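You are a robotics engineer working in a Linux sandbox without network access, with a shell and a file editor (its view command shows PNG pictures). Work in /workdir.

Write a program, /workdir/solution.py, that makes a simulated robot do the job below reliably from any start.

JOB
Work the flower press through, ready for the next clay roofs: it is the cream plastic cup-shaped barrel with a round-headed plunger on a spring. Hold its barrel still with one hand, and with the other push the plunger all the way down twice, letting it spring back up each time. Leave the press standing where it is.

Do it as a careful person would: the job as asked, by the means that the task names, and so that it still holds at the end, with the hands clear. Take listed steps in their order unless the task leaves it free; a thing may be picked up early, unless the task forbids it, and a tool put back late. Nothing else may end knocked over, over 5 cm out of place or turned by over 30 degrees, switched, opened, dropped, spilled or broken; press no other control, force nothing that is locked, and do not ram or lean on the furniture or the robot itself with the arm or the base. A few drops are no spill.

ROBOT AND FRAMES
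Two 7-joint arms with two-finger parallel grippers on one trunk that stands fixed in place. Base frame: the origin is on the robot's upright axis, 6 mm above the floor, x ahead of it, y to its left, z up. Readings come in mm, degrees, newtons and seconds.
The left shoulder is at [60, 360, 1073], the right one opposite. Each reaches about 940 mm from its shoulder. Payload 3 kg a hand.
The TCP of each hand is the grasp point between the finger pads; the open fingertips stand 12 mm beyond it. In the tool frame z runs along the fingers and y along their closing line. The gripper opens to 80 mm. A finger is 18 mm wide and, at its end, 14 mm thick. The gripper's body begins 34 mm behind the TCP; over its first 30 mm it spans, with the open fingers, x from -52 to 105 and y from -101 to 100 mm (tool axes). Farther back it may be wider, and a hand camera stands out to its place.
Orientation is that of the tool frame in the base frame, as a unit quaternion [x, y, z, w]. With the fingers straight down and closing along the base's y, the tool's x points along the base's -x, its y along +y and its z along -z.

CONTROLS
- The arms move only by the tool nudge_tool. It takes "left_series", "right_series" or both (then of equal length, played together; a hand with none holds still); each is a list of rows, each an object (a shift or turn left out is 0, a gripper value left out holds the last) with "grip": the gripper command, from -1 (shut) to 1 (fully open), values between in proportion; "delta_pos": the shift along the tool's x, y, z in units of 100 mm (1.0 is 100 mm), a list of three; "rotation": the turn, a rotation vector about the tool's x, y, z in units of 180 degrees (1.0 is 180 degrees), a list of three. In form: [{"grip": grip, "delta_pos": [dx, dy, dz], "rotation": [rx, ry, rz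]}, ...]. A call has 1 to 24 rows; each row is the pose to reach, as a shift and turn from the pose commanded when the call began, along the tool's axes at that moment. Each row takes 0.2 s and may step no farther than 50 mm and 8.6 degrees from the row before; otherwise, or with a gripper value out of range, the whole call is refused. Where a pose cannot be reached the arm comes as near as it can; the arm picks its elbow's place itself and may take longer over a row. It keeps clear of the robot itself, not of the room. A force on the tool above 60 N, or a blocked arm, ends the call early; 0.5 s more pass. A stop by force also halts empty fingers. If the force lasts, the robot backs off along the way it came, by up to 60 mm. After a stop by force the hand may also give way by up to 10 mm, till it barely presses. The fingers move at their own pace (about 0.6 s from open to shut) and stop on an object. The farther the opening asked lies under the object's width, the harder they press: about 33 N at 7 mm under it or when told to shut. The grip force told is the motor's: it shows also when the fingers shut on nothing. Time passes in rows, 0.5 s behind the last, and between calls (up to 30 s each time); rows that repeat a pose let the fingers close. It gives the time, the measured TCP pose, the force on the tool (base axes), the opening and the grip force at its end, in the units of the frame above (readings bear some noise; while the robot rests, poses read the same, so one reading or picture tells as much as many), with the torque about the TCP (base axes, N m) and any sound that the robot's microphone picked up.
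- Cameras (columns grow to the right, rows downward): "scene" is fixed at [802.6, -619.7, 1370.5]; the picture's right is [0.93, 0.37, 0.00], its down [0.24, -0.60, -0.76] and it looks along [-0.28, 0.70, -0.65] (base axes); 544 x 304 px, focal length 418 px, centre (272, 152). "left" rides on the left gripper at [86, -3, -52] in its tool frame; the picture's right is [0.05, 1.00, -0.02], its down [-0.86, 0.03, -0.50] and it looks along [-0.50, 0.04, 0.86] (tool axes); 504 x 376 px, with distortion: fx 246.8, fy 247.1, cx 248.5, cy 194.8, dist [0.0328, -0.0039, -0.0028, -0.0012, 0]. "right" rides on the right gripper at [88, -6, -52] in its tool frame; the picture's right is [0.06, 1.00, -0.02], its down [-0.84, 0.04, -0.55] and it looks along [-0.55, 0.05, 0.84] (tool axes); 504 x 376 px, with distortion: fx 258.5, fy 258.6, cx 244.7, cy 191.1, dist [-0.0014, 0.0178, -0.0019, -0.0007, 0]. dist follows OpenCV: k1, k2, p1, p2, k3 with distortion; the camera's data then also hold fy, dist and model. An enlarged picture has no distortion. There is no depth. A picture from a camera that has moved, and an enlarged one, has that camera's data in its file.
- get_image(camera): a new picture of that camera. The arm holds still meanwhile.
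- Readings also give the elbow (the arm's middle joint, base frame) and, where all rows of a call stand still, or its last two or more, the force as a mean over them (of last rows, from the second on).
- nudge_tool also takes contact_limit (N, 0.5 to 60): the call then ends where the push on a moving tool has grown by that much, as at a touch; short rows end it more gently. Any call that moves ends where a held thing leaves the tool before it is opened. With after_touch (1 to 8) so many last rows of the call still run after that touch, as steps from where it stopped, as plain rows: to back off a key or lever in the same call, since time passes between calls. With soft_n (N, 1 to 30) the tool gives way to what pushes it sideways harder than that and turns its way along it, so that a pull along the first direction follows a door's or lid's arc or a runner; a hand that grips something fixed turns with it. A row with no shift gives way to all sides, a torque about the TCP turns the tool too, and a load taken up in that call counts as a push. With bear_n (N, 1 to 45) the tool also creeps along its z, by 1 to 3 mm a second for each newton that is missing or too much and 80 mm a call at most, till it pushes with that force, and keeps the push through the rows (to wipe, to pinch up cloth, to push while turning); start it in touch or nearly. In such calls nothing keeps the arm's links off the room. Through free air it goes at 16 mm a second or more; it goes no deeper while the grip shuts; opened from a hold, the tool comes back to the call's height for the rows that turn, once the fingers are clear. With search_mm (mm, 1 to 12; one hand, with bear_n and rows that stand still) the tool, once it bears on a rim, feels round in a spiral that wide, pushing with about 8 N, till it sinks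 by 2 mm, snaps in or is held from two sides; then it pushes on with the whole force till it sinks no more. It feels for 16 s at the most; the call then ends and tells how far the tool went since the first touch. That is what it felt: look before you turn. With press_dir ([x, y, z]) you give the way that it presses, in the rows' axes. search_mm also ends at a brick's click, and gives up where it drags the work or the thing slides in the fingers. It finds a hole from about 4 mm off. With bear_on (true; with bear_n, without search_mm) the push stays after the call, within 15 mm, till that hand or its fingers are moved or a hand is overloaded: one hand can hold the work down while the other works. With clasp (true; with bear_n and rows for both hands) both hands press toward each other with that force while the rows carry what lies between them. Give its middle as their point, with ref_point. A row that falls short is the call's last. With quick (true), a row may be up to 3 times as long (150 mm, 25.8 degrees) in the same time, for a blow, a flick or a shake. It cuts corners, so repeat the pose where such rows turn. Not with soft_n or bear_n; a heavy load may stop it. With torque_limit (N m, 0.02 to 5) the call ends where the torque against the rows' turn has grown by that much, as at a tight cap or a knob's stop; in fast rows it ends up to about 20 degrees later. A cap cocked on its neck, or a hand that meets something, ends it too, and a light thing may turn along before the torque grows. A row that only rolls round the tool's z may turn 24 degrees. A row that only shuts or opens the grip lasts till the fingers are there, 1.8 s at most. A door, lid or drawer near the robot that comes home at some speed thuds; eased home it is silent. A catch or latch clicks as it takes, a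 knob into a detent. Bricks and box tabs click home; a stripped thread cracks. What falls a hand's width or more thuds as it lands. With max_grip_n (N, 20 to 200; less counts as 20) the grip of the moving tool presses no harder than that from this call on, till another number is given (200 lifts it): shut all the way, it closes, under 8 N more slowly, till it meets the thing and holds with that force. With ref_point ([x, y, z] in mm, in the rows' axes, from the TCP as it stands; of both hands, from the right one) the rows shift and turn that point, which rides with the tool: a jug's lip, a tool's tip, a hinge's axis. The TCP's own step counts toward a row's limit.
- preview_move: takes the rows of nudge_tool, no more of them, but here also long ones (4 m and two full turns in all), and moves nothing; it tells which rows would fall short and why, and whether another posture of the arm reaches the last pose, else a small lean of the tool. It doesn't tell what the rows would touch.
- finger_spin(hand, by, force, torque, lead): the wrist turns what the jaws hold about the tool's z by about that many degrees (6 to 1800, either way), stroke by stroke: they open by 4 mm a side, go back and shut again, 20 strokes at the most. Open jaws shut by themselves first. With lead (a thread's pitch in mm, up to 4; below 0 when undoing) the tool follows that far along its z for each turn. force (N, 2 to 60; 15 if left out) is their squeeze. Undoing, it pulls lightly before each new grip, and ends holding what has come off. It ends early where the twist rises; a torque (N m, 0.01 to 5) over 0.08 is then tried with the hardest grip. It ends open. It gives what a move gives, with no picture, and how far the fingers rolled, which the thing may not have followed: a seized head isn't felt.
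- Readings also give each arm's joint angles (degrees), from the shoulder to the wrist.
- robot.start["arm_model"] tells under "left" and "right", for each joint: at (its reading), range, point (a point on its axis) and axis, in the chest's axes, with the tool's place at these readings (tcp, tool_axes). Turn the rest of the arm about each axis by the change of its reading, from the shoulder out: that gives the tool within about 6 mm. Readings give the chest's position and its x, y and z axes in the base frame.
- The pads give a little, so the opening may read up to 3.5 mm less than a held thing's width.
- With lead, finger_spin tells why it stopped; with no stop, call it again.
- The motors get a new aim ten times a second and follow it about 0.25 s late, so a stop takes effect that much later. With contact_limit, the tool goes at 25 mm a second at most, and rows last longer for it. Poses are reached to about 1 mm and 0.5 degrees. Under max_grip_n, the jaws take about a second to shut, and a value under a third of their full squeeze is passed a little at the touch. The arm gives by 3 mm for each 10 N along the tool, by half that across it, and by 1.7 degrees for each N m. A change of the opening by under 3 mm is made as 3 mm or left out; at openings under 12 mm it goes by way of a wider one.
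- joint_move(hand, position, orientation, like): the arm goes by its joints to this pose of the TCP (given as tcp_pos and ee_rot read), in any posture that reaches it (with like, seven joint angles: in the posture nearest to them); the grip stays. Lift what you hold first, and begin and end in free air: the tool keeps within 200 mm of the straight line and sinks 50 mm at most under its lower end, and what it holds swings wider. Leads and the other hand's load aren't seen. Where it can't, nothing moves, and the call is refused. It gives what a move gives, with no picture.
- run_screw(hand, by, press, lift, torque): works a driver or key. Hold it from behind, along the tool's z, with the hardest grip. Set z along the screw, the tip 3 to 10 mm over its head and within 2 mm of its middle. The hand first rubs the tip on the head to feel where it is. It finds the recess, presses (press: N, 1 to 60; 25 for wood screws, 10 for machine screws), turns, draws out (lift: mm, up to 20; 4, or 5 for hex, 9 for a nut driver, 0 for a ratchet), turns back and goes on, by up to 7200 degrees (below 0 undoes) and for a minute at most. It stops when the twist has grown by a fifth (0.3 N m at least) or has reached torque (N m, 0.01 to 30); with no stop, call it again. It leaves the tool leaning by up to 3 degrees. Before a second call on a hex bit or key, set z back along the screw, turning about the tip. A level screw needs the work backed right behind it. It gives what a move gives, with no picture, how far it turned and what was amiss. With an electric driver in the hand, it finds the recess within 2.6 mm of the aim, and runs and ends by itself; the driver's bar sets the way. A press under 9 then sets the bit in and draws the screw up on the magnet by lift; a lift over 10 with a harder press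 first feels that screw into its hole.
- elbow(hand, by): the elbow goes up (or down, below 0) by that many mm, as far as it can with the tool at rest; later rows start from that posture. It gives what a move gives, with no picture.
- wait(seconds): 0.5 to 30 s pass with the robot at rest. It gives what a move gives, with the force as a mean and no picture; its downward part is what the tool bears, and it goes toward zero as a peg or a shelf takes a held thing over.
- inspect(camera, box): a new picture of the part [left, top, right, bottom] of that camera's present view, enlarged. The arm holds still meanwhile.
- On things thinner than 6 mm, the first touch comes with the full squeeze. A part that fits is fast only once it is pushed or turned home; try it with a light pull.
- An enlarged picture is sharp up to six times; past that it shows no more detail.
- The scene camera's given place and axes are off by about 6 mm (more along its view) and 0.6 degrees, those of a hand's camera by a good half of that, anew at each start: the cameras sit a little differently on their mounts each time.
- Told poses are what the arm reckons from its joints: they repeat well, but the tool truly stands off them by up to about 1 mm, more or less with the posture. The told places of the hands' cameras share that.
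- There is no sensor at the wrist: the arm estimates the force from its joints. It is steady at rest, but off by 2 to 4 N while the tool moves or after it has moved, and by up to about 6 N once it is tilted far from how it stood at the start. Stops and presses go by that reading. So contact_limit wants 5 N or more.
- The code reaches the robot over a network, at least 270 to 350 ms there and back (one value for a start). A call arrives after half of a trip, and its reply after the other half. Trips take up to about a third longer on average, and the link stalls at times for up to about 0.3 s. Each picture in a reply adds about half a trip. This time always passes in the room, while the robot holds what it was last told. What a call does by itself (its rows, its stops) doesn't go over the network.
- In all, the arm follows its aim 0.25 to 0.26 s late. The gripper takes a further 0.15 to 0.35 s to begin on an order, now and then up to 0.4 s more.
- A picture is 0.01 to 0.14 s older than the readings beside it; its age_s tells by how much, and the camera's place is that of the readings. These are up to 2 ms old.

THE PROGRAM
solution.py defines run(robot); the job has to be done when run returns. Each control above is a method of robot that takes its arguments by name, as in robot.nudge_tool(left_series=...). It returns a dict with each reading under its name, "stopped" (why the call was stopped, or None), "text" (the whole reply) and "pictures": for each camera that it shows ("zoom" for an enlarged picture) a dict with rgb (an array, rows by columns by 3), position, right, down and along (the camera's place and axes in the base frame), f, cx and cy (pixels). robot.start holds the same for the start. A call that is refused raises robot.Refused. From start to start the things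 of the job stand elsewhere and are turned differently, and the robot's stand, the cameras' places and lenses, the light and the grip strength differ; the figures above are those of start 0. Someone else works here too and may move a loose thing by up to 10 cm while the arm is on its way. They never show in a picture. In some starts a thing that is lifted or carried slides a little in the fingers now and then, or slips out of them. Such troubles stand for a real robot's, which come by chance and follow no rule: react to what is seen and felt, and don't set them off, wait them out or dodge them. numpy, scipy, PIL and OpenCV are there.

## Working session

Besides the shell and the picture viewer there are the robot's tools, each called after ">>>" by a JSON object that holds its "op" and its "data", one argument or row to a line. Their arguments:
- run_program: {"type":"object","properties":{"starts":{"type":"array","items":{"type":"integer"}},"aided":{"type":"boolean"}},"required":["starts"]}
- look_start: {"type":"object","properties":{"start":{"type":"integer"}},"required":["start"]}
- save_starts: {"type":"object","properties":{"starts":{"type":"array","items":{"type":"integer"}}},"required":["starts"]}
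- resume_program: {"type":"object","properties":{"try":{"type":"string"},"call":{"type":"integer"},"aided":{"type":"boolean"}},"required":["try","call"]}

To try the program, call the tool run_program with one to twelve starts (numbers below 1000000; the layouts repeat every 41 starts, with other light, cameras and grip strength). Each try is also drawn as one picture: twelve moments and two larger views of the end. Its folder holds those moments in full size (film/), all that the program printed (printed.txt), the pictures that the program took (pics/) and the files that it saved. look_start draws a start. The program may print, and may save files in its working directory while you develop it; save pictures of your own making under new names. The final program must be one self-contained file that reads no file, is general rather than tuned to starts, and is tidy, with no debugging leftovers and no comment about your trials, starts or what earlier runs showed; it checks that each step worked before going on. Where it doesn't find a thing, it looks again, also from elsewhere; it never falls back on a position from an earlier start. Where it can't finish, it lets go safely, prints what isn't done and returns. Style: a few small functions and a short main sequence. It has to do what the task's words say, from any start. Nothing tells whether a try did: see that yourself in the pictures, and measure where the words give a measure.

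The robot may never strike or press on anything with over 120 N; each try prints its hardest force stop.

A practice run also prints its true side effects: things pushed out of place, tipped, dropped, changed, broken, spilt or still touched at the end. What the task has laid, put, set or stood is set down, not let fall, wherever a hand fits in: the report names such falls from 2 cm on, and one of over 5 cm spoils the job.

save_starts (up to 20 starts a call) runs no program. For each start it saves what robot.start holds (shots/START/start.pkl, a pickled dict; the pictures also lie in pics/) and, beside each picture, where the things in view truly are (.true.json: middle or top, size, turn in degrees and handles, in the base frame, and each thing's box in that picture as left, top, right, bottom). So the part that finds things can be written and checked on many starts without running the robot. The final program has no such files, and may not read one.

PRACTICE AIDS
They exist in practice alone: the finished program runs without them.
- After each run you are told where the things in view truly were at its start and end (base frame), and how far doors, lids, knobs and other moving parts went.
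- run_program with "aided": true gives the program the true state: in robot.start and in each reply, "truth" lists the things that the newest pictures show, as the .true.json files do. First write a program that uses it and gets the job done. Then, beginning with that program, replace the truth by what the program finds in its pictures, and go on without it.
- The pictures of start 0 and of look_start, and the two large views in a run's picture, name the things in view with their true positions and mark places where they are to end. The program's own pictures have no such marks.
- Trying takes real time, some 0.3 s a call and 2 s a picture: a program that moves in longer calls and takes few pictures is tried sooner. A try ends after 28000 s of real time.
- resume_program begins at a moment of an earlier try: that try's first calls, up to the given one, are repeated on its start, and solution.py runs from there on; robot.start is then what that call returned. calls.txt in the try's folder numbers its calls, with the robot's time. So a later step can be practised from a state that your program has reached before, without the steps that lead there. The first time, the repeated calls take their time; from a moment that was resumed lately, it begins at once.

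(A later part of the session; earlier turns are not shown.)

>>> {"op": "run_program", "data": {
  "starts": [0],
  "aided": true
}}

```text
start 0: the program ran to its end; ended at 10 s after 8 calls; force stops 0; side effects: none; picture: runs/003_start0/film.png
truly, at the start (base frame, mm): flower press middle [758.0, -142.0, 745.0], turned -99.0 degrees; flower press plunger middle [758.0, -142.0, 791.0], slid to -0.0 (shut 0.0, open 33.0)
truly, at the end (base frame, mm): flower press middle [758.0, -142.0, 745.0], turned -99.0 degrees; flower press plunger middle [758.0, -142.0, 791.0], slid to -0.0 (shut 0.0, open 33.0); slip brush middle [876.0, -185.0, 708.0], turned -72.0 degrees; table sponge middle [987.0, -89.0, 720.0]; wooden modelling tool middle [916.0, -369.0, 709.0], turned -47.0 degrees; water bowl middle [991.0, -228.0, 735.0], turned -86.0 degrees
truly, parts that move: flower press plunger slides from 0 (shut) to 33 (open) mm: -0 at the start, -0 to -0 on the way, -0 at the end
), 'down': array([0.8357, 0.0414, 0.5477]), 'along': array([ 0.5462,  0.0435, -0.8366]), 'f': 529.0, 'cx': 263.4, 'cy': 198.1, 'age_s': 0.031, 'rgb': (376, 504, 3)}}
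time: 6.8
left_tcp_pos: [481.7, 57.4, 991.7]
left_ee_rot: [0.0, 1.0, 0.0, 0.0]
left_force: [0.2, -1.0, -0.7]
left_wrist_torque: [-0.01, -0.03, 0.06]
left_gripper_width: 80.0
left_finger_force: 0.2
left_joint angles: [29.0, 0.8, 6.7, 130.1, -0.1, 49.1, 35.8]
left_elbow: [131.0, 310.0, 1388.0]
right_tcp_pos: [608.0, -142.5, 854.0]
right_ee_rot: [0.0, 0.906, 0.0, 0.424]
right_force: [1.3, -2.3, 1.8]
right_wrist_torque: [0.19, 0.64, 0.09]
right_gripper_width: 80.0
right_finger_force: 0.1
right_joint angles: [78.7, 49.5, -53.6, 139.0, -2.6, -31.5, 53.2]
right_elbow: [179.1, -106.0, 1240.9]
chest position: [0.1, -0.1, 1072.9]
chest axes: [[1.0, 0.0, 0.0], [0.0, 1.0, 0.0001], [0.0, -0.0001, 1.0]]
[152, 74, 327, 249] 2.15 times; it has an f, cx and cy of its own {'zoom': {'position': array([ 512. , -148.1,  820.5]), 'right': array([-0.053 ,  0.9979, -0.0365]), 'down': array([0.1139, 0.0423, 0.9926]), 'along': array([ 0.9921,  0.0485, -0.1158]), 'f': 557.0, 'cx': 262.9, 'cy': 251.3, 'age_s': 0.042, 'rgb': (376, 504, 3)}}
time: 9.4
left_tcp_pos: [481.7, 57.5, 991.7]
left_ee_rot: [0.0, 1.0, 0.0, 0.0]
left_force: [0.2, -0.9, -0.7]
left_mean force: [0.19, -0.91, -0.71]
left_wrist_torque: [-0.01, -0.03, 0.06]
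left_gripper_width: 80.0
left_finger_force: 0.0
left_joint angles: [29.0, 0.8, 6.7, 130.1, -0.1, 49.1, 35.8]
left_elbow: [131.0, 310.0, 1388.0]
right_tcp_pos: [608.0, -142.0, 853.9]
right_ee_rot: [-0.001, 0.906, 0.0, 0.424]
right_force: [1.1, -2.2, 1.9]
right_mean force: [1.14, -2.27, 1.92]
right_wrist_torque: [0.16, 0.69, 0.09]
right_gripper_width: 0.0
right_finger_force: 25.4
right_joint angles: [78.7, 49.6, -53.6, 138.9, -2.7, -31.5, 53.3]
right_elbow: [178.1, -105.9, 1241.0]
right joints allow a turn about the tool's z of: [100.0, -290.0]
chest position: [0.1, -0.0, 1072.9]
chest axes: [[1.0, 0.0, 0.0], [0.0, 1.0, 0.0], [0.0, 0.0, 1.0]] [] ['stopped', 'text', 'time', 'left_tcp_pos', 'left_ee_rot', 'left_force', 'left_mean force', 'left_wrist_torque', 'left_gripper_width', 'left_finger_force', 'left_joint angles', 'left_elbow', 'right_tcp_pos', 'right_ee_rot', 'right_force', 'right_mean force', 'right_wrist_torque', 'right_gripper_width', 'right_finger_force', 'right_joint angles', 'right_elbow', "right joints allow a turn about the tool's z of", 'chest position', 'chest axes', 'truth', 'pictures']
```

```bash
cd /workdir; ls -R runs/003_start0; cat runs/003_start0/calls.txt; head -c 1500 runs/003_start0/printed.txt; cat > mont.py <<'E'
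import sys
from PIL import Image
out=sys.argv[1]; n=int(sys.argv[2]); ims=[Image.open(f).convert('RGB') for f in sys.argv[3:]]
w=max(i.width for i in ims);h=max(i.height for i in ims)
W=Image.new('RGB',(w*n,h*((len(ims)+n-1)//n)))
for k,i in enumerate(ims): W.paste(i,(w*(k%n),h*(k//n)))
W.save(out)
E
python3 mont.py pics/a.png 3 $(ls runs/003_start0/pics/*.png | grep -v 000_)
```

```text
runs/003_start0:
calls.txt
film
film.png
pics
printed.txt
solution.py
z.pkl

runs/003_start0/film:
00_0s.png
01_0s.png
02_0s.png
03_7s.png
04_7s.png
05_7s.png
06_7s.png
07_7s.png
08_7s.png
09_10s.png
10_10s.png
11_10s.png

runs/003_start0/pics:
000_left.json
000_left.png
000_right.json
000_right.png
000_scene.json
000_scene.png
001_zoom.json
001_zoom.png
003_right.json
003_right.png
004_zoom.json
004_zoom.png
007_right.json
007_right.png
008_zoom.json
008_zoom.png
1 0.2 s inspect
2 2.8 s joint_move
3 3.2 s get_image
4 3.6 s inspect
5 6.8 s joint_move
6 7.1 s get_image
7 7.6 s inspect
8 9.4 s nudge_tool
[{'name': 'flower press', 'centre': [758.0, -142.0, 745.0], 'size': [56.0, 56.0, 83.0], 'yaw': -99.0, 'tilt': 0, 'foot_top_z': [704.0, 787.0]}, {'name': 'flower press plunger', 'centre': [758.0, -142.0, 791.0], 'moves': 'slides', 'axis': [0.0, 0.0, -1.0], 'now': -0.0, 'shut_open': [0.0, 33.0]}]
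[301, 194, 396, 290] 3.17 times; it has an f, cx and cy of its own {'zoom': {'position': array([ 802.6, -619.7, 1370.5]), 'right': array([0.9277, 0.3733, 0.    ]), 'down': array([ 0.243 , -0.6038, -0.7592]), 'along': array([-0.2834,  0.7043, -0.6509]), 'f': 1322.5, 'cx': 29.7, 'cy': -133.0, 'age_s': 0.074, 'rgb': (304, 544, 3)}}
time: 2.8
left_tcp_pos: [481.7, 57.6, 991.7]
left_ee_rot: [-0.001, 1.0, 0.0, 0.0]
left_force: [0.2, -1.0, 0.4]
left_wrist_torque: [0.05, -0.08, 0.05]
left_gripper_width: 80.0
left_finger_force: 0.0
left_joint angles: [29.0, 0.8, 6.7, 130.1, -0.1, 49.1, 35.8]
left_elbow: [131.0, 310.0, 1388.0]
right_tcp_pos: [718.4, -141.8, 913.7]
right_ee_rot: [0.001, 1.0, -0.002, -0.001]
right_force: [-1.6, 0.6, 1.3]
right_wrist_torque: [0.11, -0.05, 0.12]
right_gripper_width: 80.0
right_finger_force: 0.1
right_joint angles: [21.3, 35.1, -3.6, 91.7, 2.4, 53.4, 17.1]
right_elbow: [293.9, -273.9, 1284.0]
chest position: [0.1, -0.0, 1072.9]
chest axes: [[1.0, 0.0001, 0.0001], [-0.0001, 1.0, 0.0], [-0.0001, 0.0, 1.0]]
[147, 94, 331, 278] 2.05 times; it has an f, cx and cy of its own {'zoom': {'position': array([ 631. , -147.4,  966.1]), 'right': array([-0.0584,  0.9982,  0.0136]),
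```

View /workdir/pics/a.png

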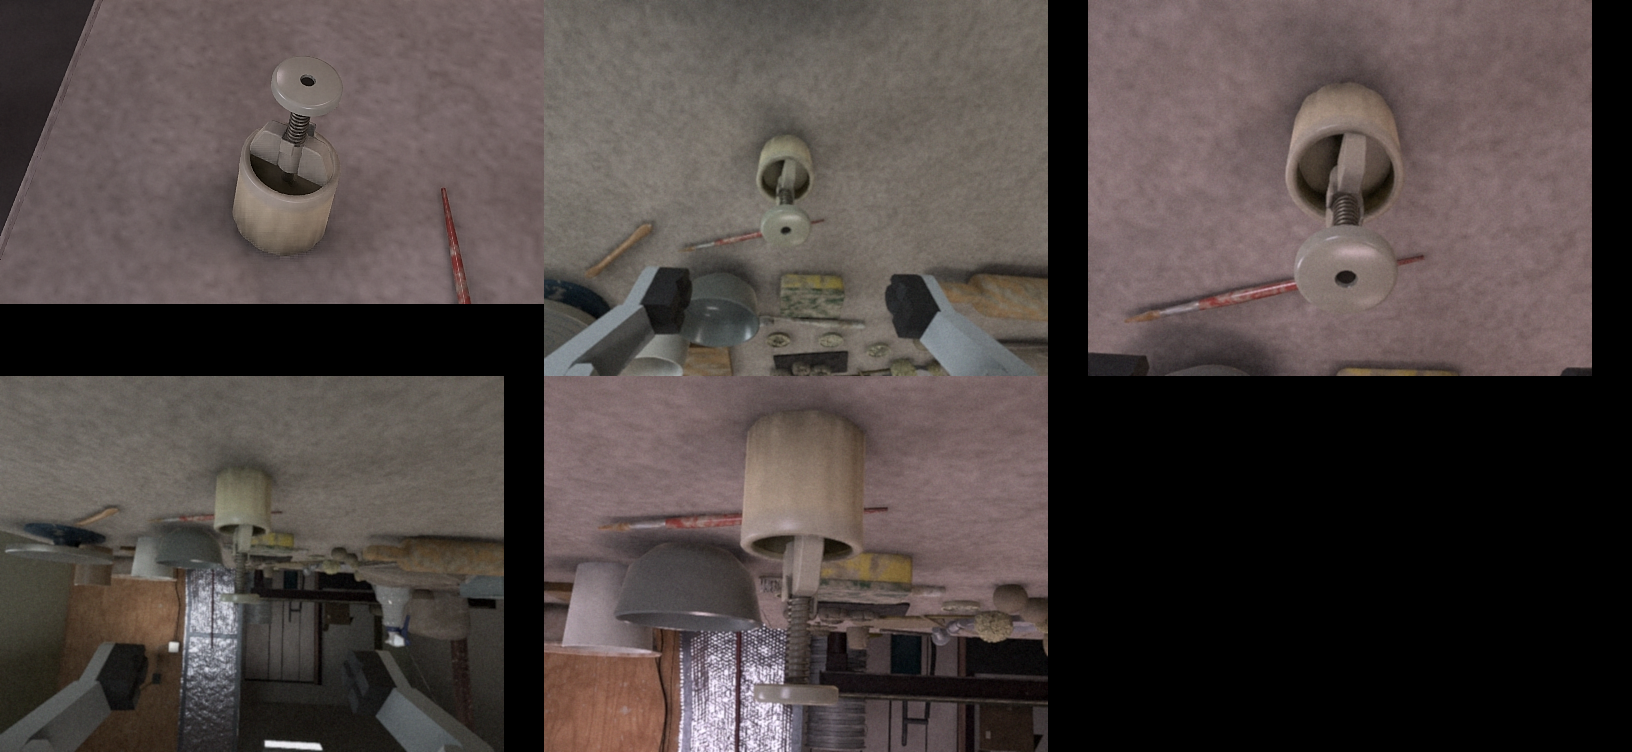

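View /workdir/runs/003_start0/film.png

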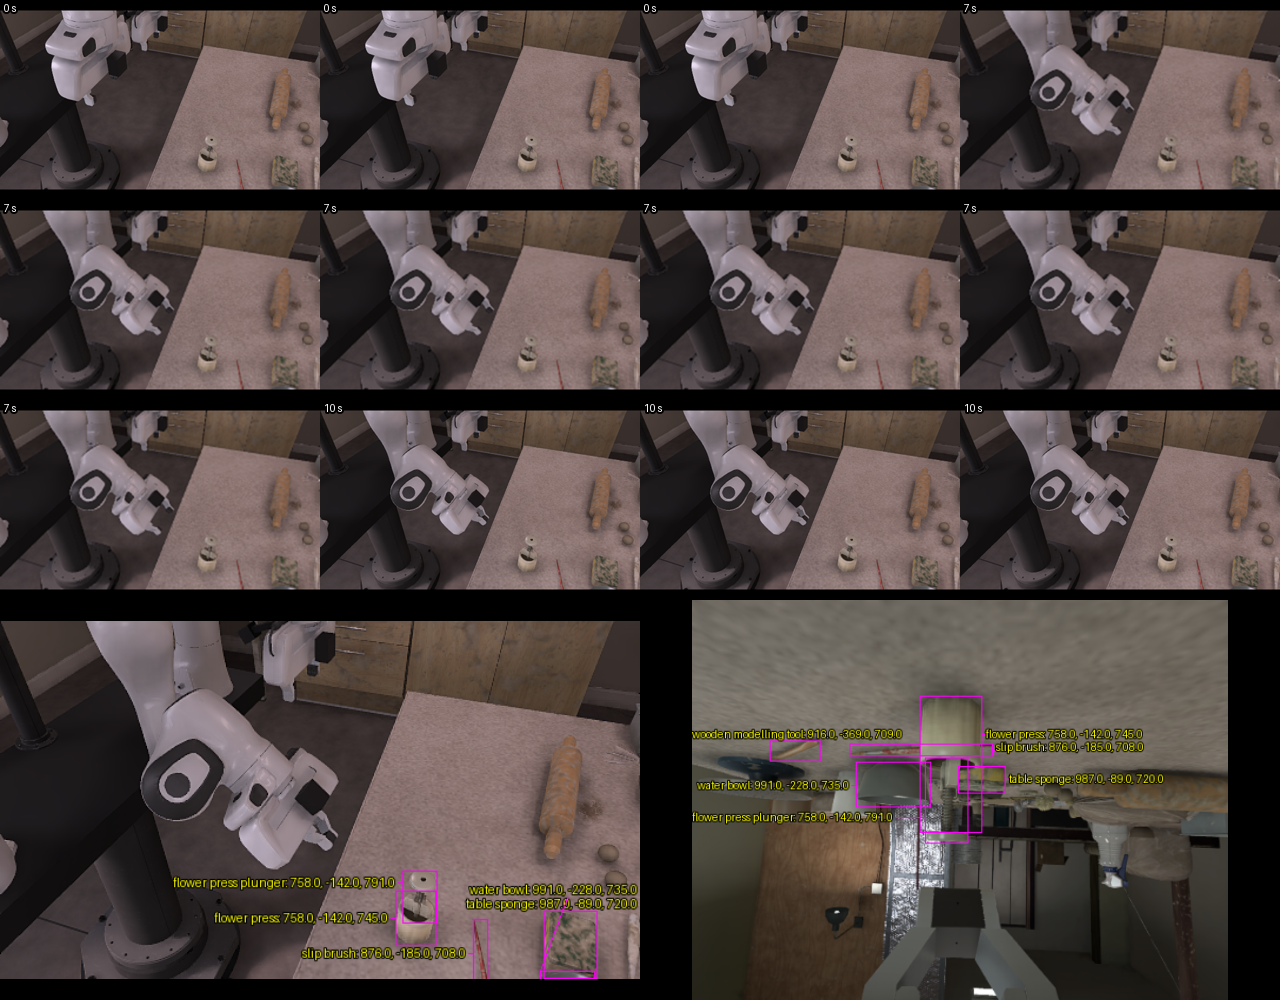

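```bash
cd /workdir; cat > solution.py <<'E'
import numpy as np, pickle
from scipy.spatial.transform import Rotation as R
def proj(p,X):
    d=np.asarray(X,float)-p['position']
    return np.array([p['cx']+p['f']*(d@p['right'])/(d@p['along']),p['cy']+p['f']*(d@p['down'])/(d@p['along'])]), p['f']/(d@p['along'])
def run(robot):
    s=robot.start; p=s['pictures']['scene']
    robot.joint_move(hand='left',position=[450,400,1050],orientation=[0,1,0,0])
    c=p['position']+620*p['along']
    out=[]
    z=p['right']
    for y in (p['along'],-p['along'],p['down'],-p['down']):
        M=np.array([np.cross(y,z),y,z]).T
        try:
            r=robot.joint_move(hand='right',position=list(c+60*z),orientation=list(R.from_matrix(M).as_quat()))
        except robot.Refused as e:
            print(e); continue
        zz=robot.inspect(camera='scene',box=[272-220,152-95,272+120,152+95])
        out.append((r,zz['pictures']['zoom']))
        print(r['right_joint angles'])
    pickle.dump(out,open('z.pkl','wb'))
E
```

```text
(no output)
```

>>> {"op": "run_program", "data": {
  "starts": [0],
  "aided": true
}}

```text
start 0: the program ran to its end; ended at 21 s after 9 calls; force stops 0; side effects: none; picture: runs/004_start0/film.png
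truly, at the start (base frame, mm): flower press middle [758.0, -142.0, 745.0], turned -99.0 degrees; flower press plunger middle [758.0, -142.0, 791.0], slid to -0.0 (shut 0.0, open 33.0)
truly, at the end (base frame, mm): flower press middle [758.0, -142.0, 745.0], turned -99.0 degrees; flower press plunger middle [758.0, -142.0, 791.0], slid to -0.0 (shut 0.0, open 33.0); slip brush middle [876.0, -185.0, 708.0], turned -72.0 degrees; water bowl middle [991.0, -228.0, 735.0], turned -86.0 degrees; table sponge middle [987.0, -89.0, 720.0]; wooden modelling tool middle [916.0, -369.0, 709.0], turned -47.0 degrees
truly, parts that move: flower press plunger slides from 0 (shut) to 33 (open) mm: -0 at the start, -0 to -0 on the way, -0 at the end
[-63.0, 82.3, 77.5, 125.9, 162.5, 42.2, 71.2]
[-55.8, 57.2, 70.7, 127.9, 163.8, 49.5, -84.3]
[-61.6, 76.2, 76.3, 126.4, 162.7, 43.9, -12.7]
[-55.7, 56.8, 70.7, 127.9, 164.0, 49.6, -174.0]
```

```bash
cd /workdir; cat > g.py <<'E'
import pickle,numpy as np,cv2
from scipy.spatial.transform import Rotation as R
o=pickle.load(open('runs/004_start0/z.pkl','rb'))
ims=[]
for k,(r,p) in enumerate(o):
    M=R.from_quat(r['right_ee_rot']).as_matrix(); t=np.array(r['right_tcp_pos'])
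    S=2.2
    zz,aa=np.meshgrid(np.arange(-340,40,1/S),np.arange(140,-140,-1/S))
    X=t+zz[...,None]*M[:,2]+aa[...,None]*M[:,0 if k<2 else 1]
    d=X-p['position']
    u=p['cx']+p['f']*(d@p['right'])/(d@p['along']);v=p['cy']+p['f']*(d@p['down'])/(d@p['along'])
    im=cv2.remap(p['rgb'],u.astype('f4'),v.astype('f4'),cv2.INTER_CUBIC)
    im=(255*(im/255)**0.5).astype('u1')
    for z in range(-320,40,20):
        x=int((z+340)*S); cv2.putText(im,str(z),(x-12,12),0,0.35,(255,255,0))
        for a in range(-120,140,20): cv2.circle(im,(x,int((140-a)*S)),1,(0,255,0) if a and z else (255,0,0),-1)
    for a in range(-120,140,20): cv2.putText(im,str(a),(0,int((140-a)*S)+4),0,0.35,(255,255,0))
    ims.append(im)
cv2.imwrite('pics/a.png',np.vstack([np.hstack(ims[:2]),np.hstack(ims[2:])])[...,::-1])
E
python3 g.py
```

```text
(no output)
```

View /workdir/pics/a.png

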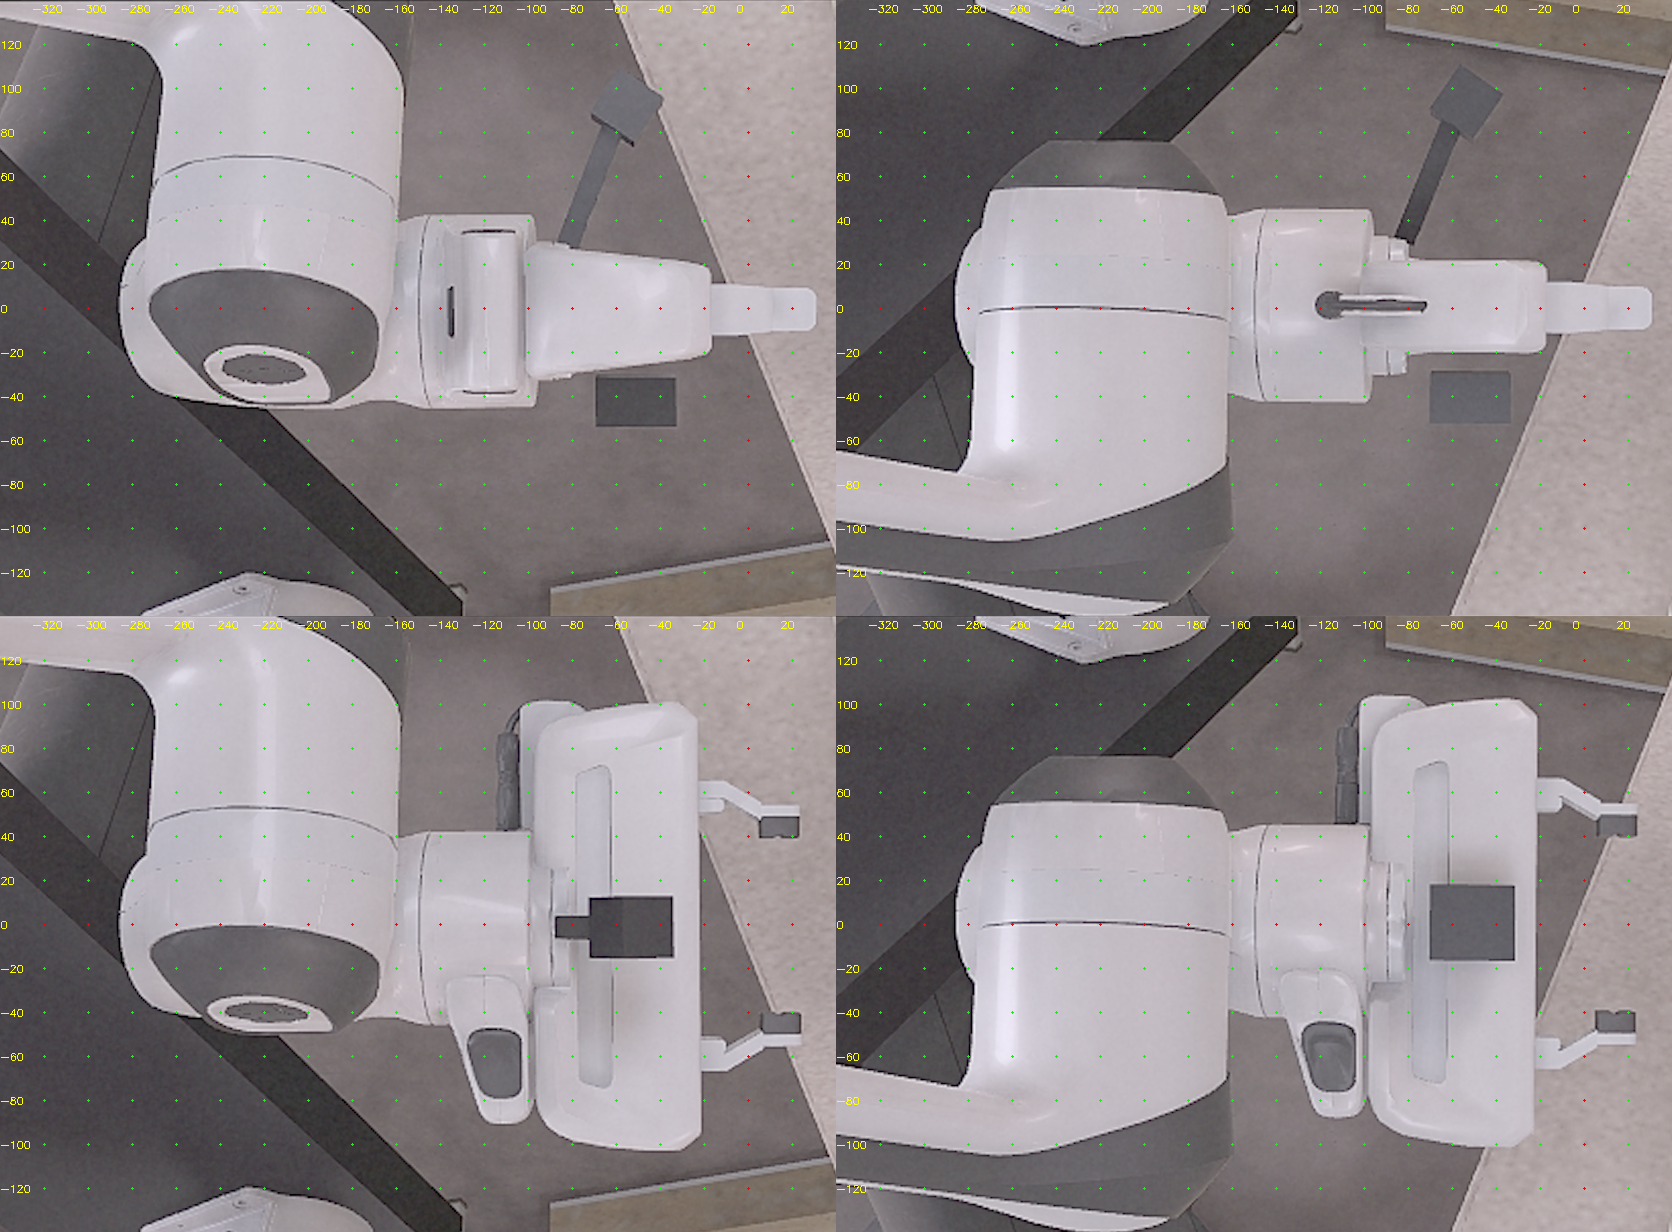

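```bash
cd /workdir; cat > g2.py <<'E'
import pickle,numpy as np,cv2,json
o=pickle.load(open('runs/003_start0/z.pkl','rb'))
p=o[2]
S=6
yy,zz=np.meshgrid(np.arange(50,-50,-1/S),np.arange(145,-15,-1/S))
X=np.stack([758+0*yy,-142+yy,704+zz],-1)
d=X-p['position']
u=p['cx']+p['f']*(d@p['right'])/(d@p['along']);v=p['cy']+p['f']*(d@p['down'])/(d@p['along'])
im=cv2.remap(p['rgb'],u.astype('f4'),v.astype('f4'),cv2.INTER_CUBIC)
im=(255*(im/255)**0.6).astype('u1')
for z in range(-10,150,10):
    cv2.putText(im,str(z),(0,(145-z)*S+4),0,0.4,(255,255,0))
    for y in range(-40,50,10): cv2.circle(im,((50-y)*S,(145-z)*S),1,(0,255,0) if y else (255,0,0),-1)
M=np.full((960,1100,3),255,'u1')
def px(q): return (int(550-q[1]),int(600-q[0]))
col={}
rng=np.random.default_rng(0)
for s in range(20):
    th={}
    for c in ['scene','left','right']:
        for t in json.load(open(f'shots/{s}/pics/000_{c}.true.json'))['things']: th[t['name']]=t
    c=np.array(th['flower press']['centre'][:2])
    for n,t in th.items():
        if 'press' in n or 'size' not in t: continue
        col.setdefault(n,tuple(int(x) for x in rng.integers(0,220,3)))
        a=np.radians(t.get('yaw',0)); e=np.array([np.cos(a),np.sin(a)]); f=np.array([-e[1],e[0]])
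        q=np.array(t['centre'][:2])-c
        cv2.polylines(M,[np.array([px(q+i*e*t['size'][0]/2+j*f*t['size'][1]/2) for i,j in[(1,1),(1,-1),(-1,-1),(-1,1)]])],True,col[n])
        cv2.putText(M,str(s),px(q),0,0.4,col[n])
for r in (28,100,200,300): cv2.circle(M,px((0,0)),r,(255,0,0))
print(col)
cv2.imwrite('pics/a.png',np.hstack([im,M])[...,::-1])
E
python3 g2.py
```

```text
{'slip brush': (187, 140, 112), 'rolling pin': (59, 67, 9), 'water bowl': (160, 139, 119), 'wooden modelling tool': (123, 205, 61)}
```

View /workdir/pics/a.png

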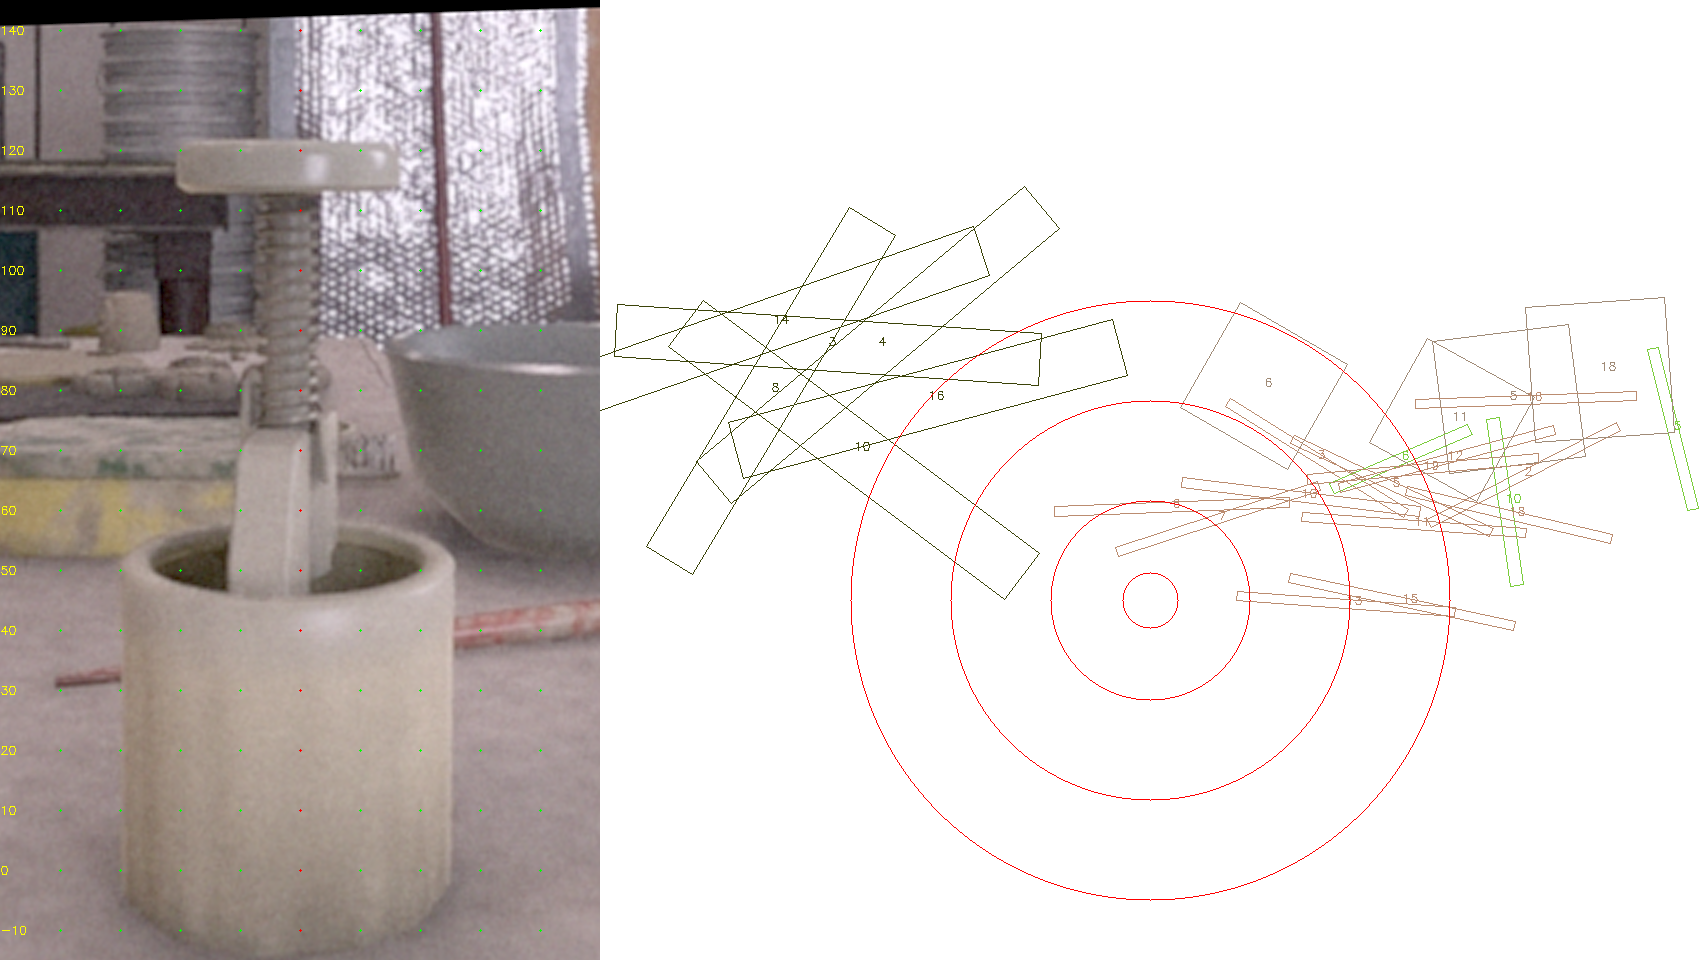

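```bash
cd /workdir; cat > geo.py <<'E'
import numpy as np,pickle
from scipy.spatial.transform import Rotation as R
from scipy.spatial import cKDTree
from scipy.optimize import least_squares
def frame(az,pitch,roll=0):
    """roll 0: camera up"""
    a,p=np.radians([az,pitch])
    z=np.array([np.cos(a)*np.cos(p),np.sin(a)*np.cos(p),-np.sin(p)])
    x=np.array([np.cos(a)*np.sin(p),np.sin(a)*np.sin(p),np.cos(p)])
    return np.array([x,np.cross(z,x),z]).T@R.from_euler('z',roll,degrees=True).as_matrix()
def box(lo,hi,st=5):
    g=[np.linspace(a,b,max(2,int((b-a)/st)+1)) for a,b in zip(lo,hi)]
    P=np.stack(np.meshgrid(*g),-1).reshape(-1,3)
    return P[((P==lo)|(P==hi)).any(1)]
def hand(w):
    b=box([-1.,-101,-107],[1.,101,-34]); b=box([-20.,-101,-107],[20.,101,-34]); b[:,0]*=1+0.5*(-34-b[:,2])/73
    cam=box([-16.,-20,-26],[16.,20,2])@R.from_euler('y',-33,degrees=True).as_matrix().T+[88,0,-52]
    st=np.array([[x,y,-93+(x-28)*21/54+dz] for x in range(28,84,5) for y in(-6,6) for dz in(-6,6)])
    cyl=np.array([[45*np.cos(a),45*np.sin(a),z] for a in np.linspace(0,6.28,40) for z in range(-300,-108,8)])
    return dict(body=b,blk=box([-52.,-17,-81],[-30.,17,-45]),cam=cam,st=st,cyl=cyl,f=np.vstack([box([-9.,w/2,-8],[9.,w/2+14,12]),box([-9.,-w/2-14,-8],[9.,-w/2,12]),box([-10.,w/2+8,-34],[10.,w/2+26,-12]),box([-10.,-w/2-26,-34],[10.,-w/2-8,-12])]))
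AM=pickle.load(open('shots/0/start.pkl','rb'))['arm_model']
def fk(h,q):
    m=AM[h]; Rm=np.eye(3); t=np.zeros(3); pts=[];ax=[]
    for a,p,u,qq in zip(m['at'],m['point'],m['axis'],q):
        p=np.array(p); pts.append(Rm@p+t+[0,0,1073]); ax.append(Rm@u)
        r=R.from_rotvec(np.radians(qq-a)*np.array(u)).as_matrix()
        t=t+Rm@(p-r@p); Rm=Rm@r
    return Rm@m['tcp']+t+[0,0,1073],Rm@np.array(m['tool_axes']).T,pts,ax
def ik(h,p,M,q0,w=0.02):
    rg=np.array(AM[h]['range'])
    def f(q):
        t,m,_,_=fk(h,q); return np.r_[t-p,200*R.from_matrix(m@M.T).as_rotvec(),w*(q-q0)]
    s=least_squares(f,np.clip(q0,rg[:,0]+4,rg[:,1]-4),bounds=(rg[:,0]+3,rg[:,1]-3))
    return s.x,np.linalg.norm(s.fun[:6])
if __name__=='__main__':
    H=hand(56);P=hand(0)
    hn=np.concatenate([[k]*len(v) for k,v in H.items()]);pn=np.concatenate([[k]*len(v) for k,v in P.items()])
    Hp=np.vstack(list(H.values()))@frame(0,17).T+[-3,0,45]; T=cKDTree(Hp); Pp=np.vstack(list(P.values()))
    print('holder low',Hp[:,2].min())
    for ang in (60,70,80,90,100,110,120,140):
      for pitch in (25,35,45,55):
        res=[]
        for roll in range(-180,180,15):
            M=frame(ang,pitch,roll); Q=Pp@M.T
            f=Q[(pn=='f')&(Pp[:,2]>11)]; low=f[f[:,2]<f[:,2].min()+.1].mean(0)
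            back=-M[:,2]*[1,1,0]; back/=np.linalg.norm(back)
            best=(99,)
            for z in (124,107,90):
                d,i=T.query(Q-low+[0,0,z]+7*back,distance_upper_bound=60); k=d.argmin()
                if d[k]<best[0]: best=(round(float(d[k])),roll,str(pn[k]),str(hn[i[k]]),round(Q[:,2].min()-low[2]+90))
            res.append(best)
        print(ang,pitch,sorted(res)[::-1][:3],res[12],res[0])
E
python3 geo.py
```

```text
holder low 8.428879402445311
60 25 [(1, 165, 'body', 'body', 28), (1, 150, 'body', 'body', 36), (1, 135, 'body', 'body', 47)] (0, 0, 'f', 'cam', 75) (0, -180, 'f', 'cam', 26)
60 35 [(1, 165, 'body', 'cyl', 47), (1, 150, 'body', 'body', 54), (1, 120, 'body', 'body', 50)] (1, 0, 'body', 'cam', 87) (1, -180, 'body', 'cam', 46)
60 45 [(1, 120, 'body', 'body', 65), (1, 105, 'body', 'cam', 61), (1, 90, 'blk', 'cam', 61)] (0, 0, 'body', 'cam', 90) (0, -180, 'body', 'cam', 63)
60 55 [(1, 165, 'body', 'cam', 82), (1, 120, 'body', 'body', 81), (1, 105, 'body', 'cam', 78)] (0, 0, 'body', 'cam', 90) (0, -180, 'body', 'cam', 82)
70 25 [(1, 135, 'body', 'body', 47), (1, 90, 'body', 'body', 31), (1, 60, 'f', 'cam', 36)] (1, 0, 'body', 'body', 75) (1, -180, 'cam', 'body', 26)
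70 35 [(1, 165, 'body', 'cyl', 47), (1, 150, 'blk', 'cam', 54), (1, 135, 'body', 'body', 60)] (0, 0, 'body', 'cam', 87) (0, -180, 'body', 'cam', 46)
70 45 [(1, 165, 'body', 'cam', 64), (1, 150, 'blk', 'cam', 70), (1, 120, 'blk', 'cam', 65)] (1, 0, 'body', 'cam', 90) (1, -180, 'blk', 'cam', 63)
70 55 [(1, 150, 'body', 'cam', 87), (1, 120, 'blk', 'cam', 81), (1, 60, 'blk', 'cam', 81)] (1, 0, 'body', 'cam', 90) (1, -180, 'body', 'cam', 82)
80 25 [(1, 165, 'body', 'body', 28), (1, 150, 'body', 'body', 36), (1, 105, 'body', 'body', 31)] (1, 0, 'f', 'cam', 75) (0, -180, 'cam', 'body', 26)
80 35 [(1, 165, 'body', 'body', 47), (1, 90, 'body', 'body', 45), (1, 75, 'body', 'cam', 45)] (1, 0, 'f', 'cam', 87) (1, -180, 'f', 'cam', 46)
80 45 [(1, 165, 'f', 'cam', 64), (1, 150, 'blk', 'cam', 70), (1, 135, 'body', 'body', 74)] (0, 0, 'body', 'cam', 90) (0, -180, 'body', 'cam', 63)
80 55 [(1, 165, 'body', 'cam', 82), (1, 150, 'f', 'cam', 87), (1, 135, 'blk', 'cam', 88)] (1, 0, 'body', 'cam', 90) (1, -180, 'body', 'cam', 82)
90 25 [(4, 90, 'body', 'cam', 31), (4, -90, 'cam', 'body', 31), (3, 75, 'body', 'cam', 31)] (1, 0, 'f', 'cam', 75) (1, -180, 'f', 'cam', 26)
90 35 [(2, 90, 'body', 'cam', 45), (2, -90, 'body', 'cam', 45), (1, 165, 'body', 'body', 47)] (1, 0, 'f', 'cam', 87) (1, -180, 'f', 'cam', 46)
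90 45 [(2, 165, 'f', 'cam', 64), (2, -15, 'f', 'cam', 90), (1, 150, 'body', 'body', 70)] (1, 0, 'body', 'cam', 90) (1, -180, 'blk', 'cam', 63)
90 55 [(2, 165, 'body', 'cam', 82), (2, -15, 'body', 'cam', 90), (1, 150, 'blk', 'cam', 87)] (1, 0, 'body', 'cam', 90) (1, -180, 'body', 'cam', 82)
100 25 [(5, 90, 'f', 'cam', 31), (5, 75, 'body', 'cam', 31), (5, -90, 'f', 'cam', 31)] (2, 0, 'body', 'body', 75) (2, -180, 'body', 'body', 26)
100 35 [(2, 0, 'f', 'cam', 87), (2, -180, 'f', 'cam', 46), (1, 165, 'body', 'body', 47)] (2, 0, 'f', 'cam', 87) (2, -180, 'f', 'cam', 46)
100 45 [(2, 165, 'f', 'cam', 64), (2, 105, 'body', 'cam', 61), (2, 0, 'f', 'cam', 90)] (2, 0, 'f', 'cam', 90) (2, -180, 'f', 'cam', 63)
100 55 [(2, 90, 'body', 'cam', 78), (2, -90, 'body', 'cam', 78), (1, 165, 'body', 'cam', 82)] (1, 0, 'body', 'cam', 90) (1, -180, 'body', 'cam', 82)
110 25 [(7, 75, 'f', 'cam', 31), (5, 90, 'f', 'cam', 31), (5, -90, 'f', 'cam', 31)] (4, 0, 'body', 'body', 75) (4, -180, 'body', 'body', 26)
110 35 [(5, 165, 'body', 'body', 47), (5, -15, 'body', 'body', 88), (4, 90, 'body', 'cam', 45)] (2, 0, 'f', 'cam', 87) (2, -180, 'f', 'cam', 46)
110 45 [(5, -30, 'f', 'cam', 85), (5, -45, 'body', 'body', 74), (3, 165, 'f', 'cam', 64)] (1, 0, 'f', 'cam', 90) (1, -180, 'f', 'cam', 63)
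110 55 [(3, -45, 'f', 'cam', 88), (3, -60, 'body', 'cam', 81), (2, -30, 'f', 'cam', 90)] (1, 0, 'body', 'cam', 90) (1, -180, 'body', 'cam', 82)
120 25 [(10, 0, 'f', 'cam', 75), (10, -180, 'f', 'cam', 26), (8, 120, 'f', 'cam', 36)] (10, 0, 'f', 'cam', 75) (10, -180, 'f', 'cam', 26)
120 35 [(9, 165, 'f', 'cam', 47), (9, -15, 'f', 'cam', 88), (6, 120, 'f', 'cam', 50)] (5, 0, 'f', 'cam', 87) (5, -180, 'f', 'cam', 46)
120 45 [(9, -45, 'f', 'cam', 74), (8, -30, 'f', 'cam', 85), (6, 165, 'f', 'cam', 64)] (2, 0, 'f', 'cam', 90) (2, -180, 'f', 'cam', 63)
120 55 [(6, -45, 'f', 'cam', 88), (5, -60, 'f', 'cam', 81), (4, -30, 'f', 'cam', 90)] (2, 0, 'f', 'cam', 90) (2, -180, 'f', 'cam', 82)
140 25 [(17, 165, 'f', 'cam', 28), (17, -15, 'f', 'cam', 76), (16, 150, 'f', 'cam', 36)] (12, 0, 'f', 'cam', 75) (12, -180, 'f', 'cam', 26)
140 35 [(17, 165, 'f', 'cam', 47), (17, -15, 'f', 'cam', 88), (15, 150, 'f', 'cam', 54)] (12, 0, 'f', 'cam', 87) (12, -180, 'f', 'cam', 46)
140 45 [(15, -30, 'f', 'cam', 85), (14, 150, 'blk', 'cam', 70), (13, 165, 'f', 'cam', 64)] (8, 0, 'f', 'cam', 90) (8, -180, 'f', 'cam', 63)
140 55 [(11, -30, 'f', 'cam', 90), (9, -15, 'f', 'cam', 90), (8, -45, 'f', 'cam', 88)] (4, 0, 'f', 'cam', 90) (4, -180, 'f', 'cam', 82)
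```

```bash
cd /workdir; cat > g3.py <<'E'
from geo import *
np.set_printoptions(precision=0,suppress=True,linewidth=200)
c=np.array([758,-142,704.])
rng=np.random.default_rng(0)
def sols(h,p,M):
    rg=np.array(AM[h]['range']); out=[]
    for q5 in (-130,-60,0,60,130):
      for q7 in (-170,-60,60):
        q,e=ik(h,p,M,np.array([20,50,0,80,q5,40,q7.]))
        if e<2 and not any(np.abs(q-o).max()<40 for o in out): out.append(q); pts=fk(h,q)[2]; print('   ',q,'elbow',pts[3],'wrist',pts[5],'ax6',fk(h,q)[3][5]*100)
for az in (30,60,85):
    M=frame(az,12); print('holder right',az); sols('right',c+[0,0,49]-6*M[:,2],M)
for az,roll in ((-36,0),(-36,180),(-55,0),(-55,180),(-70,0)):
    M=frame(az,35,roll); print('pusher left',az,roll); sols('left',c+[0,0,95]-12*M[:,2],M)
E
python3 g3.py
```

```text
  File "/workdir/g3.py", line 9
    q,e=ik(h,p,M,np.array([20,50,0,80,q5,40,q7.]))
                                               ^
SyntaxError: invalid syntax
```

```bash
cd /workdir; sed -i 's/q7\.\]/q7*1.]/' g3.py; time python3 g3.py
```

```text
holder right 30
    [  9.  54.   6. 100. 159.  52.   5.] elbow [ 359. -306. 1192.] wrist [ 590. -231.  883.] ax6 [ 51. -85.   8.]
holder right 60
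    [-44.  96.  69.  95.  43.  10.  37.] elbow [ 338. -520. 1011.] wrist [ 616. -284.  866.] ax6 [ 76. -29.  59.]
    [-19.  66.  33.  90.  97.  42.  20.] elbow [ 374. -423. 1139.] wrist [ 636. -293.  878.] ax6 [ 85. -41.  34.]
holder right 85
    [-39.  96.  65.  79.   9.  44.  65.] elbow [ 348. -499. 1005.] wrist [ 661. -335.  834.] ax6 [44. 15. 88.]
    [-23.  76.  37.  76.  53.  56.  45.] elbow [ 377. -437. 1086.] wrist [ 679. -331.  858.] ax6 [71.  9. 69.]
    [ 9. 68. -9. 74. 95. 80. 39.] elbow [ 382. -324. 1113.] wrist [ 686. -331.  864.] ax6 [78.  6. 62.]
pusher left -36 0
    [   8.   80.   41.   57. -120.   11. -103.] elbow [ 372.  263. 1066.] wrist [654.  40. 908.] ax6 [ 59. -14.  80.]
    [  28.   74.    1.   50. -100.   -6.  -85.] elbow [ 348.  206. 1078.] wrist [667.  32. 930.] ax6 [ 41. -40.  82.]
    [ 30.  74.  22.  62.  48. -17. 116.] elbow [ 325.  170. 1088.] wrist [548. -87. 893.] ax6 [-16.  66. -74.]
    [  36.   71.   -1.   71.   -4.  -16. -176.] elbow [ 325.  171. 1101.] wrist [576.  -1. 853.] ax6 [62. 78.  6.]
    [  40.   74.  -21.   61.  -51.  -16. -114.] elbow [ 326.  172. 1087.] wrist [643.  41. 895.] ax6 [66.  2. 75.]
    [ 37.  75.  14.  49.  90. -11.  81.] elbow [ 310.  150. 1075.] wrist [ 568. -111.  936.] ax6 [-55.  21. -81.]
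pusher left -36 180
    [  14.   77.   29.   55. -114.    5.   83.] elbow [ 365.  243. 1075.] wrist [659.  38. 916.] ax6 [ 53. -23.  81.]
    [ 34.  71.   4.  71.   6. -16.  -9.] elbow [ 325.  172. 1100.] wrist [564. -18. 853.] ax6 [ 51.  85. -13.]
    [ 31.  76.  25.  53.  70. -16. -88.] elbow [ 321.  163. 1078.] wrist [ 560. -107.  923.] ax6 [-45.  36. -82.]
    [ 38.  71. -11.  68. -25. -16.  32.] elbow [ 325.  170. 1097.] wrist [606.  27. 864.] ax6 [74. 50. 44.]
    [ 53.  75. -21.  53. 111.   3. -88.] elbow [ 277.  116. 1080.] wrist [ 560. -106.  922.] ax6 [-44.  37. -82.]
pusher left -55 0
    [  -0.   91.   56.   61.  -79.    5. -173.] elbow [ 376.  294. 1022.] wrist [635.  52. 853.] ax6 [85. 51. 10.]
    [ 11.  76.  41.  70.  15.  -7. 116.] elbow [ 365.  244. 1089.] wrist [578. -22. 893.] ax6 [  6.  67. -74.]
    [   8.   79.   39.   69.  -27.   -6. -204.] elbow [ 372.  263. 1070.] wrist [599.  22. 859.] ax6 [ 61.  72. -34.]
    [32. 68. 11. 60. 88.  9. 72.] elbow [ 327.  177. 1115.] wrist [595. -56. 946.] ax6 [-56.  27. -78.]
pusher left -55 180
    [  2.  88.  50.  62. -70.   2.   5.] elbow [ 376.  287. 1034.] wrist [632.  50. 853.] ax6 [84. 53.  6.]
    [  8.  79.  39.  69. -26.  -6. -25.] elbow [ 372.  262. 1071.] wrist [598.  21. 859.] ax6 [ 60.  72. -35.]
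    [  20.   72.   32.   63.   63.   -0. -101.] elbow [ 347.  208. 1105.] wrist [590. -52. 938.] ax6 [-47.  36. -81.]
    [  47.   69.  -16.   61.  108.   21. -104.] elbow [ 297.  140. 1115.] wrist [593. -54. 943.] ax6 [-52.  31. -79.]
pusher left -70 0
    [  3.  82.  51.  68.  -3.   9. 112.] elbow [ 377.  281. 1066.] wrist [614.  17. 897.] ax6 [ 18.  63. -76.]
    [13. 73. 36. 64. 42. 14. 85.] elbow [ 362.  239. 1102.] wrist [616.  -7. 931.] ax6 [-28.  51. -82.]
    [ 40.  68. -12.  61.  95.  34.  73.] elbow [ 317.  163. 1116.] wrist [623. -16. 946.] ax6 [-46.  42. -78.]
real	0m6.852s
user	0m6.533s
sys	0m0.079s
```

```bash
cd /workdir; cat > solution.py <<'E'
import numpy as np, pickle
from scipy.spatial.transform import Rotation as R
def frame(az,pitch,roll=0):
    a,p=np.radians([az,pitch])
    z=np.array([np.cos(a)*np.cos(p),np.sin(a)*np.cos(p),-np.sin(p)])
    x=np.array([np.cos(a)*np.sin(p),np.sin(a)*np.sin(p),np.cos(p)])
    return np.array([x,np.cross(z,x),z]).T@R.from_euler('z',roll,degrees=True).as_matrix()
def show(tag,r):
    print(tag,r['time'],r['stopped'],*[(h,r[h+'_tcp_pos'],r[h+'_force'],r[h+'_gripper_width'],r[h+'_finger_force'],r[h+'_joint angles']) for h in('left','right')])
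def rows(M,d,n,g=None):
    return [dict(delta_pos=list(M.T@np.array(d)*(i+1)/n/100),**({} if g is None else {'grip':g})) for i in range(n)]
def run(robot):
    s=robot.start
    t=[x for x in s['truth'] if x['name']=='flower press'][0]
    c=np.array(t['centre'],float); c[2]=t['foot_top_z'][0]
    H=frame(85,12); P=frame(-50,35)
    g=c+[0,0,49]-5*H[:,2]
    show('l',robot.joint_move(hand='left',position=[480,250,1000],orientation=[0,1,0,0]))
    show('h',robot.joint_move(hand='right',position=list(g-80*H[:,2]+[0,0,100]),orientation=list(R.from_matrix(H).as_quat()),like=[9,60,-9,74,95,80,39]))
    robot.get_image(camera='right')
    show('h',robot.nudge_tool(right_series=rows(H,[0,0,-100],6)))
    robot.get_image(camera='right')
    show('h',robot.nudge_tool(right_series=rows(H,80*H[:,2],8),contact_limit=8))
    robot.get_image(camera='right')
    r=robot.nudge_tool(right_series=[{'grip':-1}],max_grip_n=20); show('g',r); print(r['text'])
    robot.get_image(camera='right')
    back=-P[:,2]*[1,1,0]; back/=np.linalg.norm(back)
    p=c+[0,0,124]+5*back-12*P[:,2]+9*P[:,0]
    show('p',robot.joint_move(hand='left',position=list(p+80*back+[0,0,80]),orientation=list(R.from_matrix(P).as_quat()),like=[32,60,11,60,88,9,72]))
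    robot.get_image(camera='left')
    show('p',robot.nudge_tool(left_series=[{'grip':-1}]))
    print(robot.preview_move(left_series=rows(P,-80*back+[0,0,-70],8)+[dict(delta_pos=list(P.T@(-80*back+[0,0,-70-5*k])/100)) for k in range(1,11)])['text'])
    r=robot.nudge_tool(left_series=rows(P,-80*back+[0,0,-70],8),contact_limit=8); show('p',r); print(r['text'])
    robot.get_image(camera='left');robot.get_image(camera='right');robot.inspect(camera='scene',box=[260,160,450,300])
    for k in range(16):
        r=robot.nudge_tool(left_series=rows(P,[0,0,-4],2),contact_limit=15); show('p',r)
        if r['stopped'] or r['left_force'][2]>45: print(r['text']); break
    robot.get_image(camera='left');robot.get_image(camera='right');robot.inspect(camera='scene',box=[260,160,450,300])
    r=robot.nudge_tool(left_series=rows(P,[0,0,45],6)); show('p',r)
E
```

```text
(no output)
```

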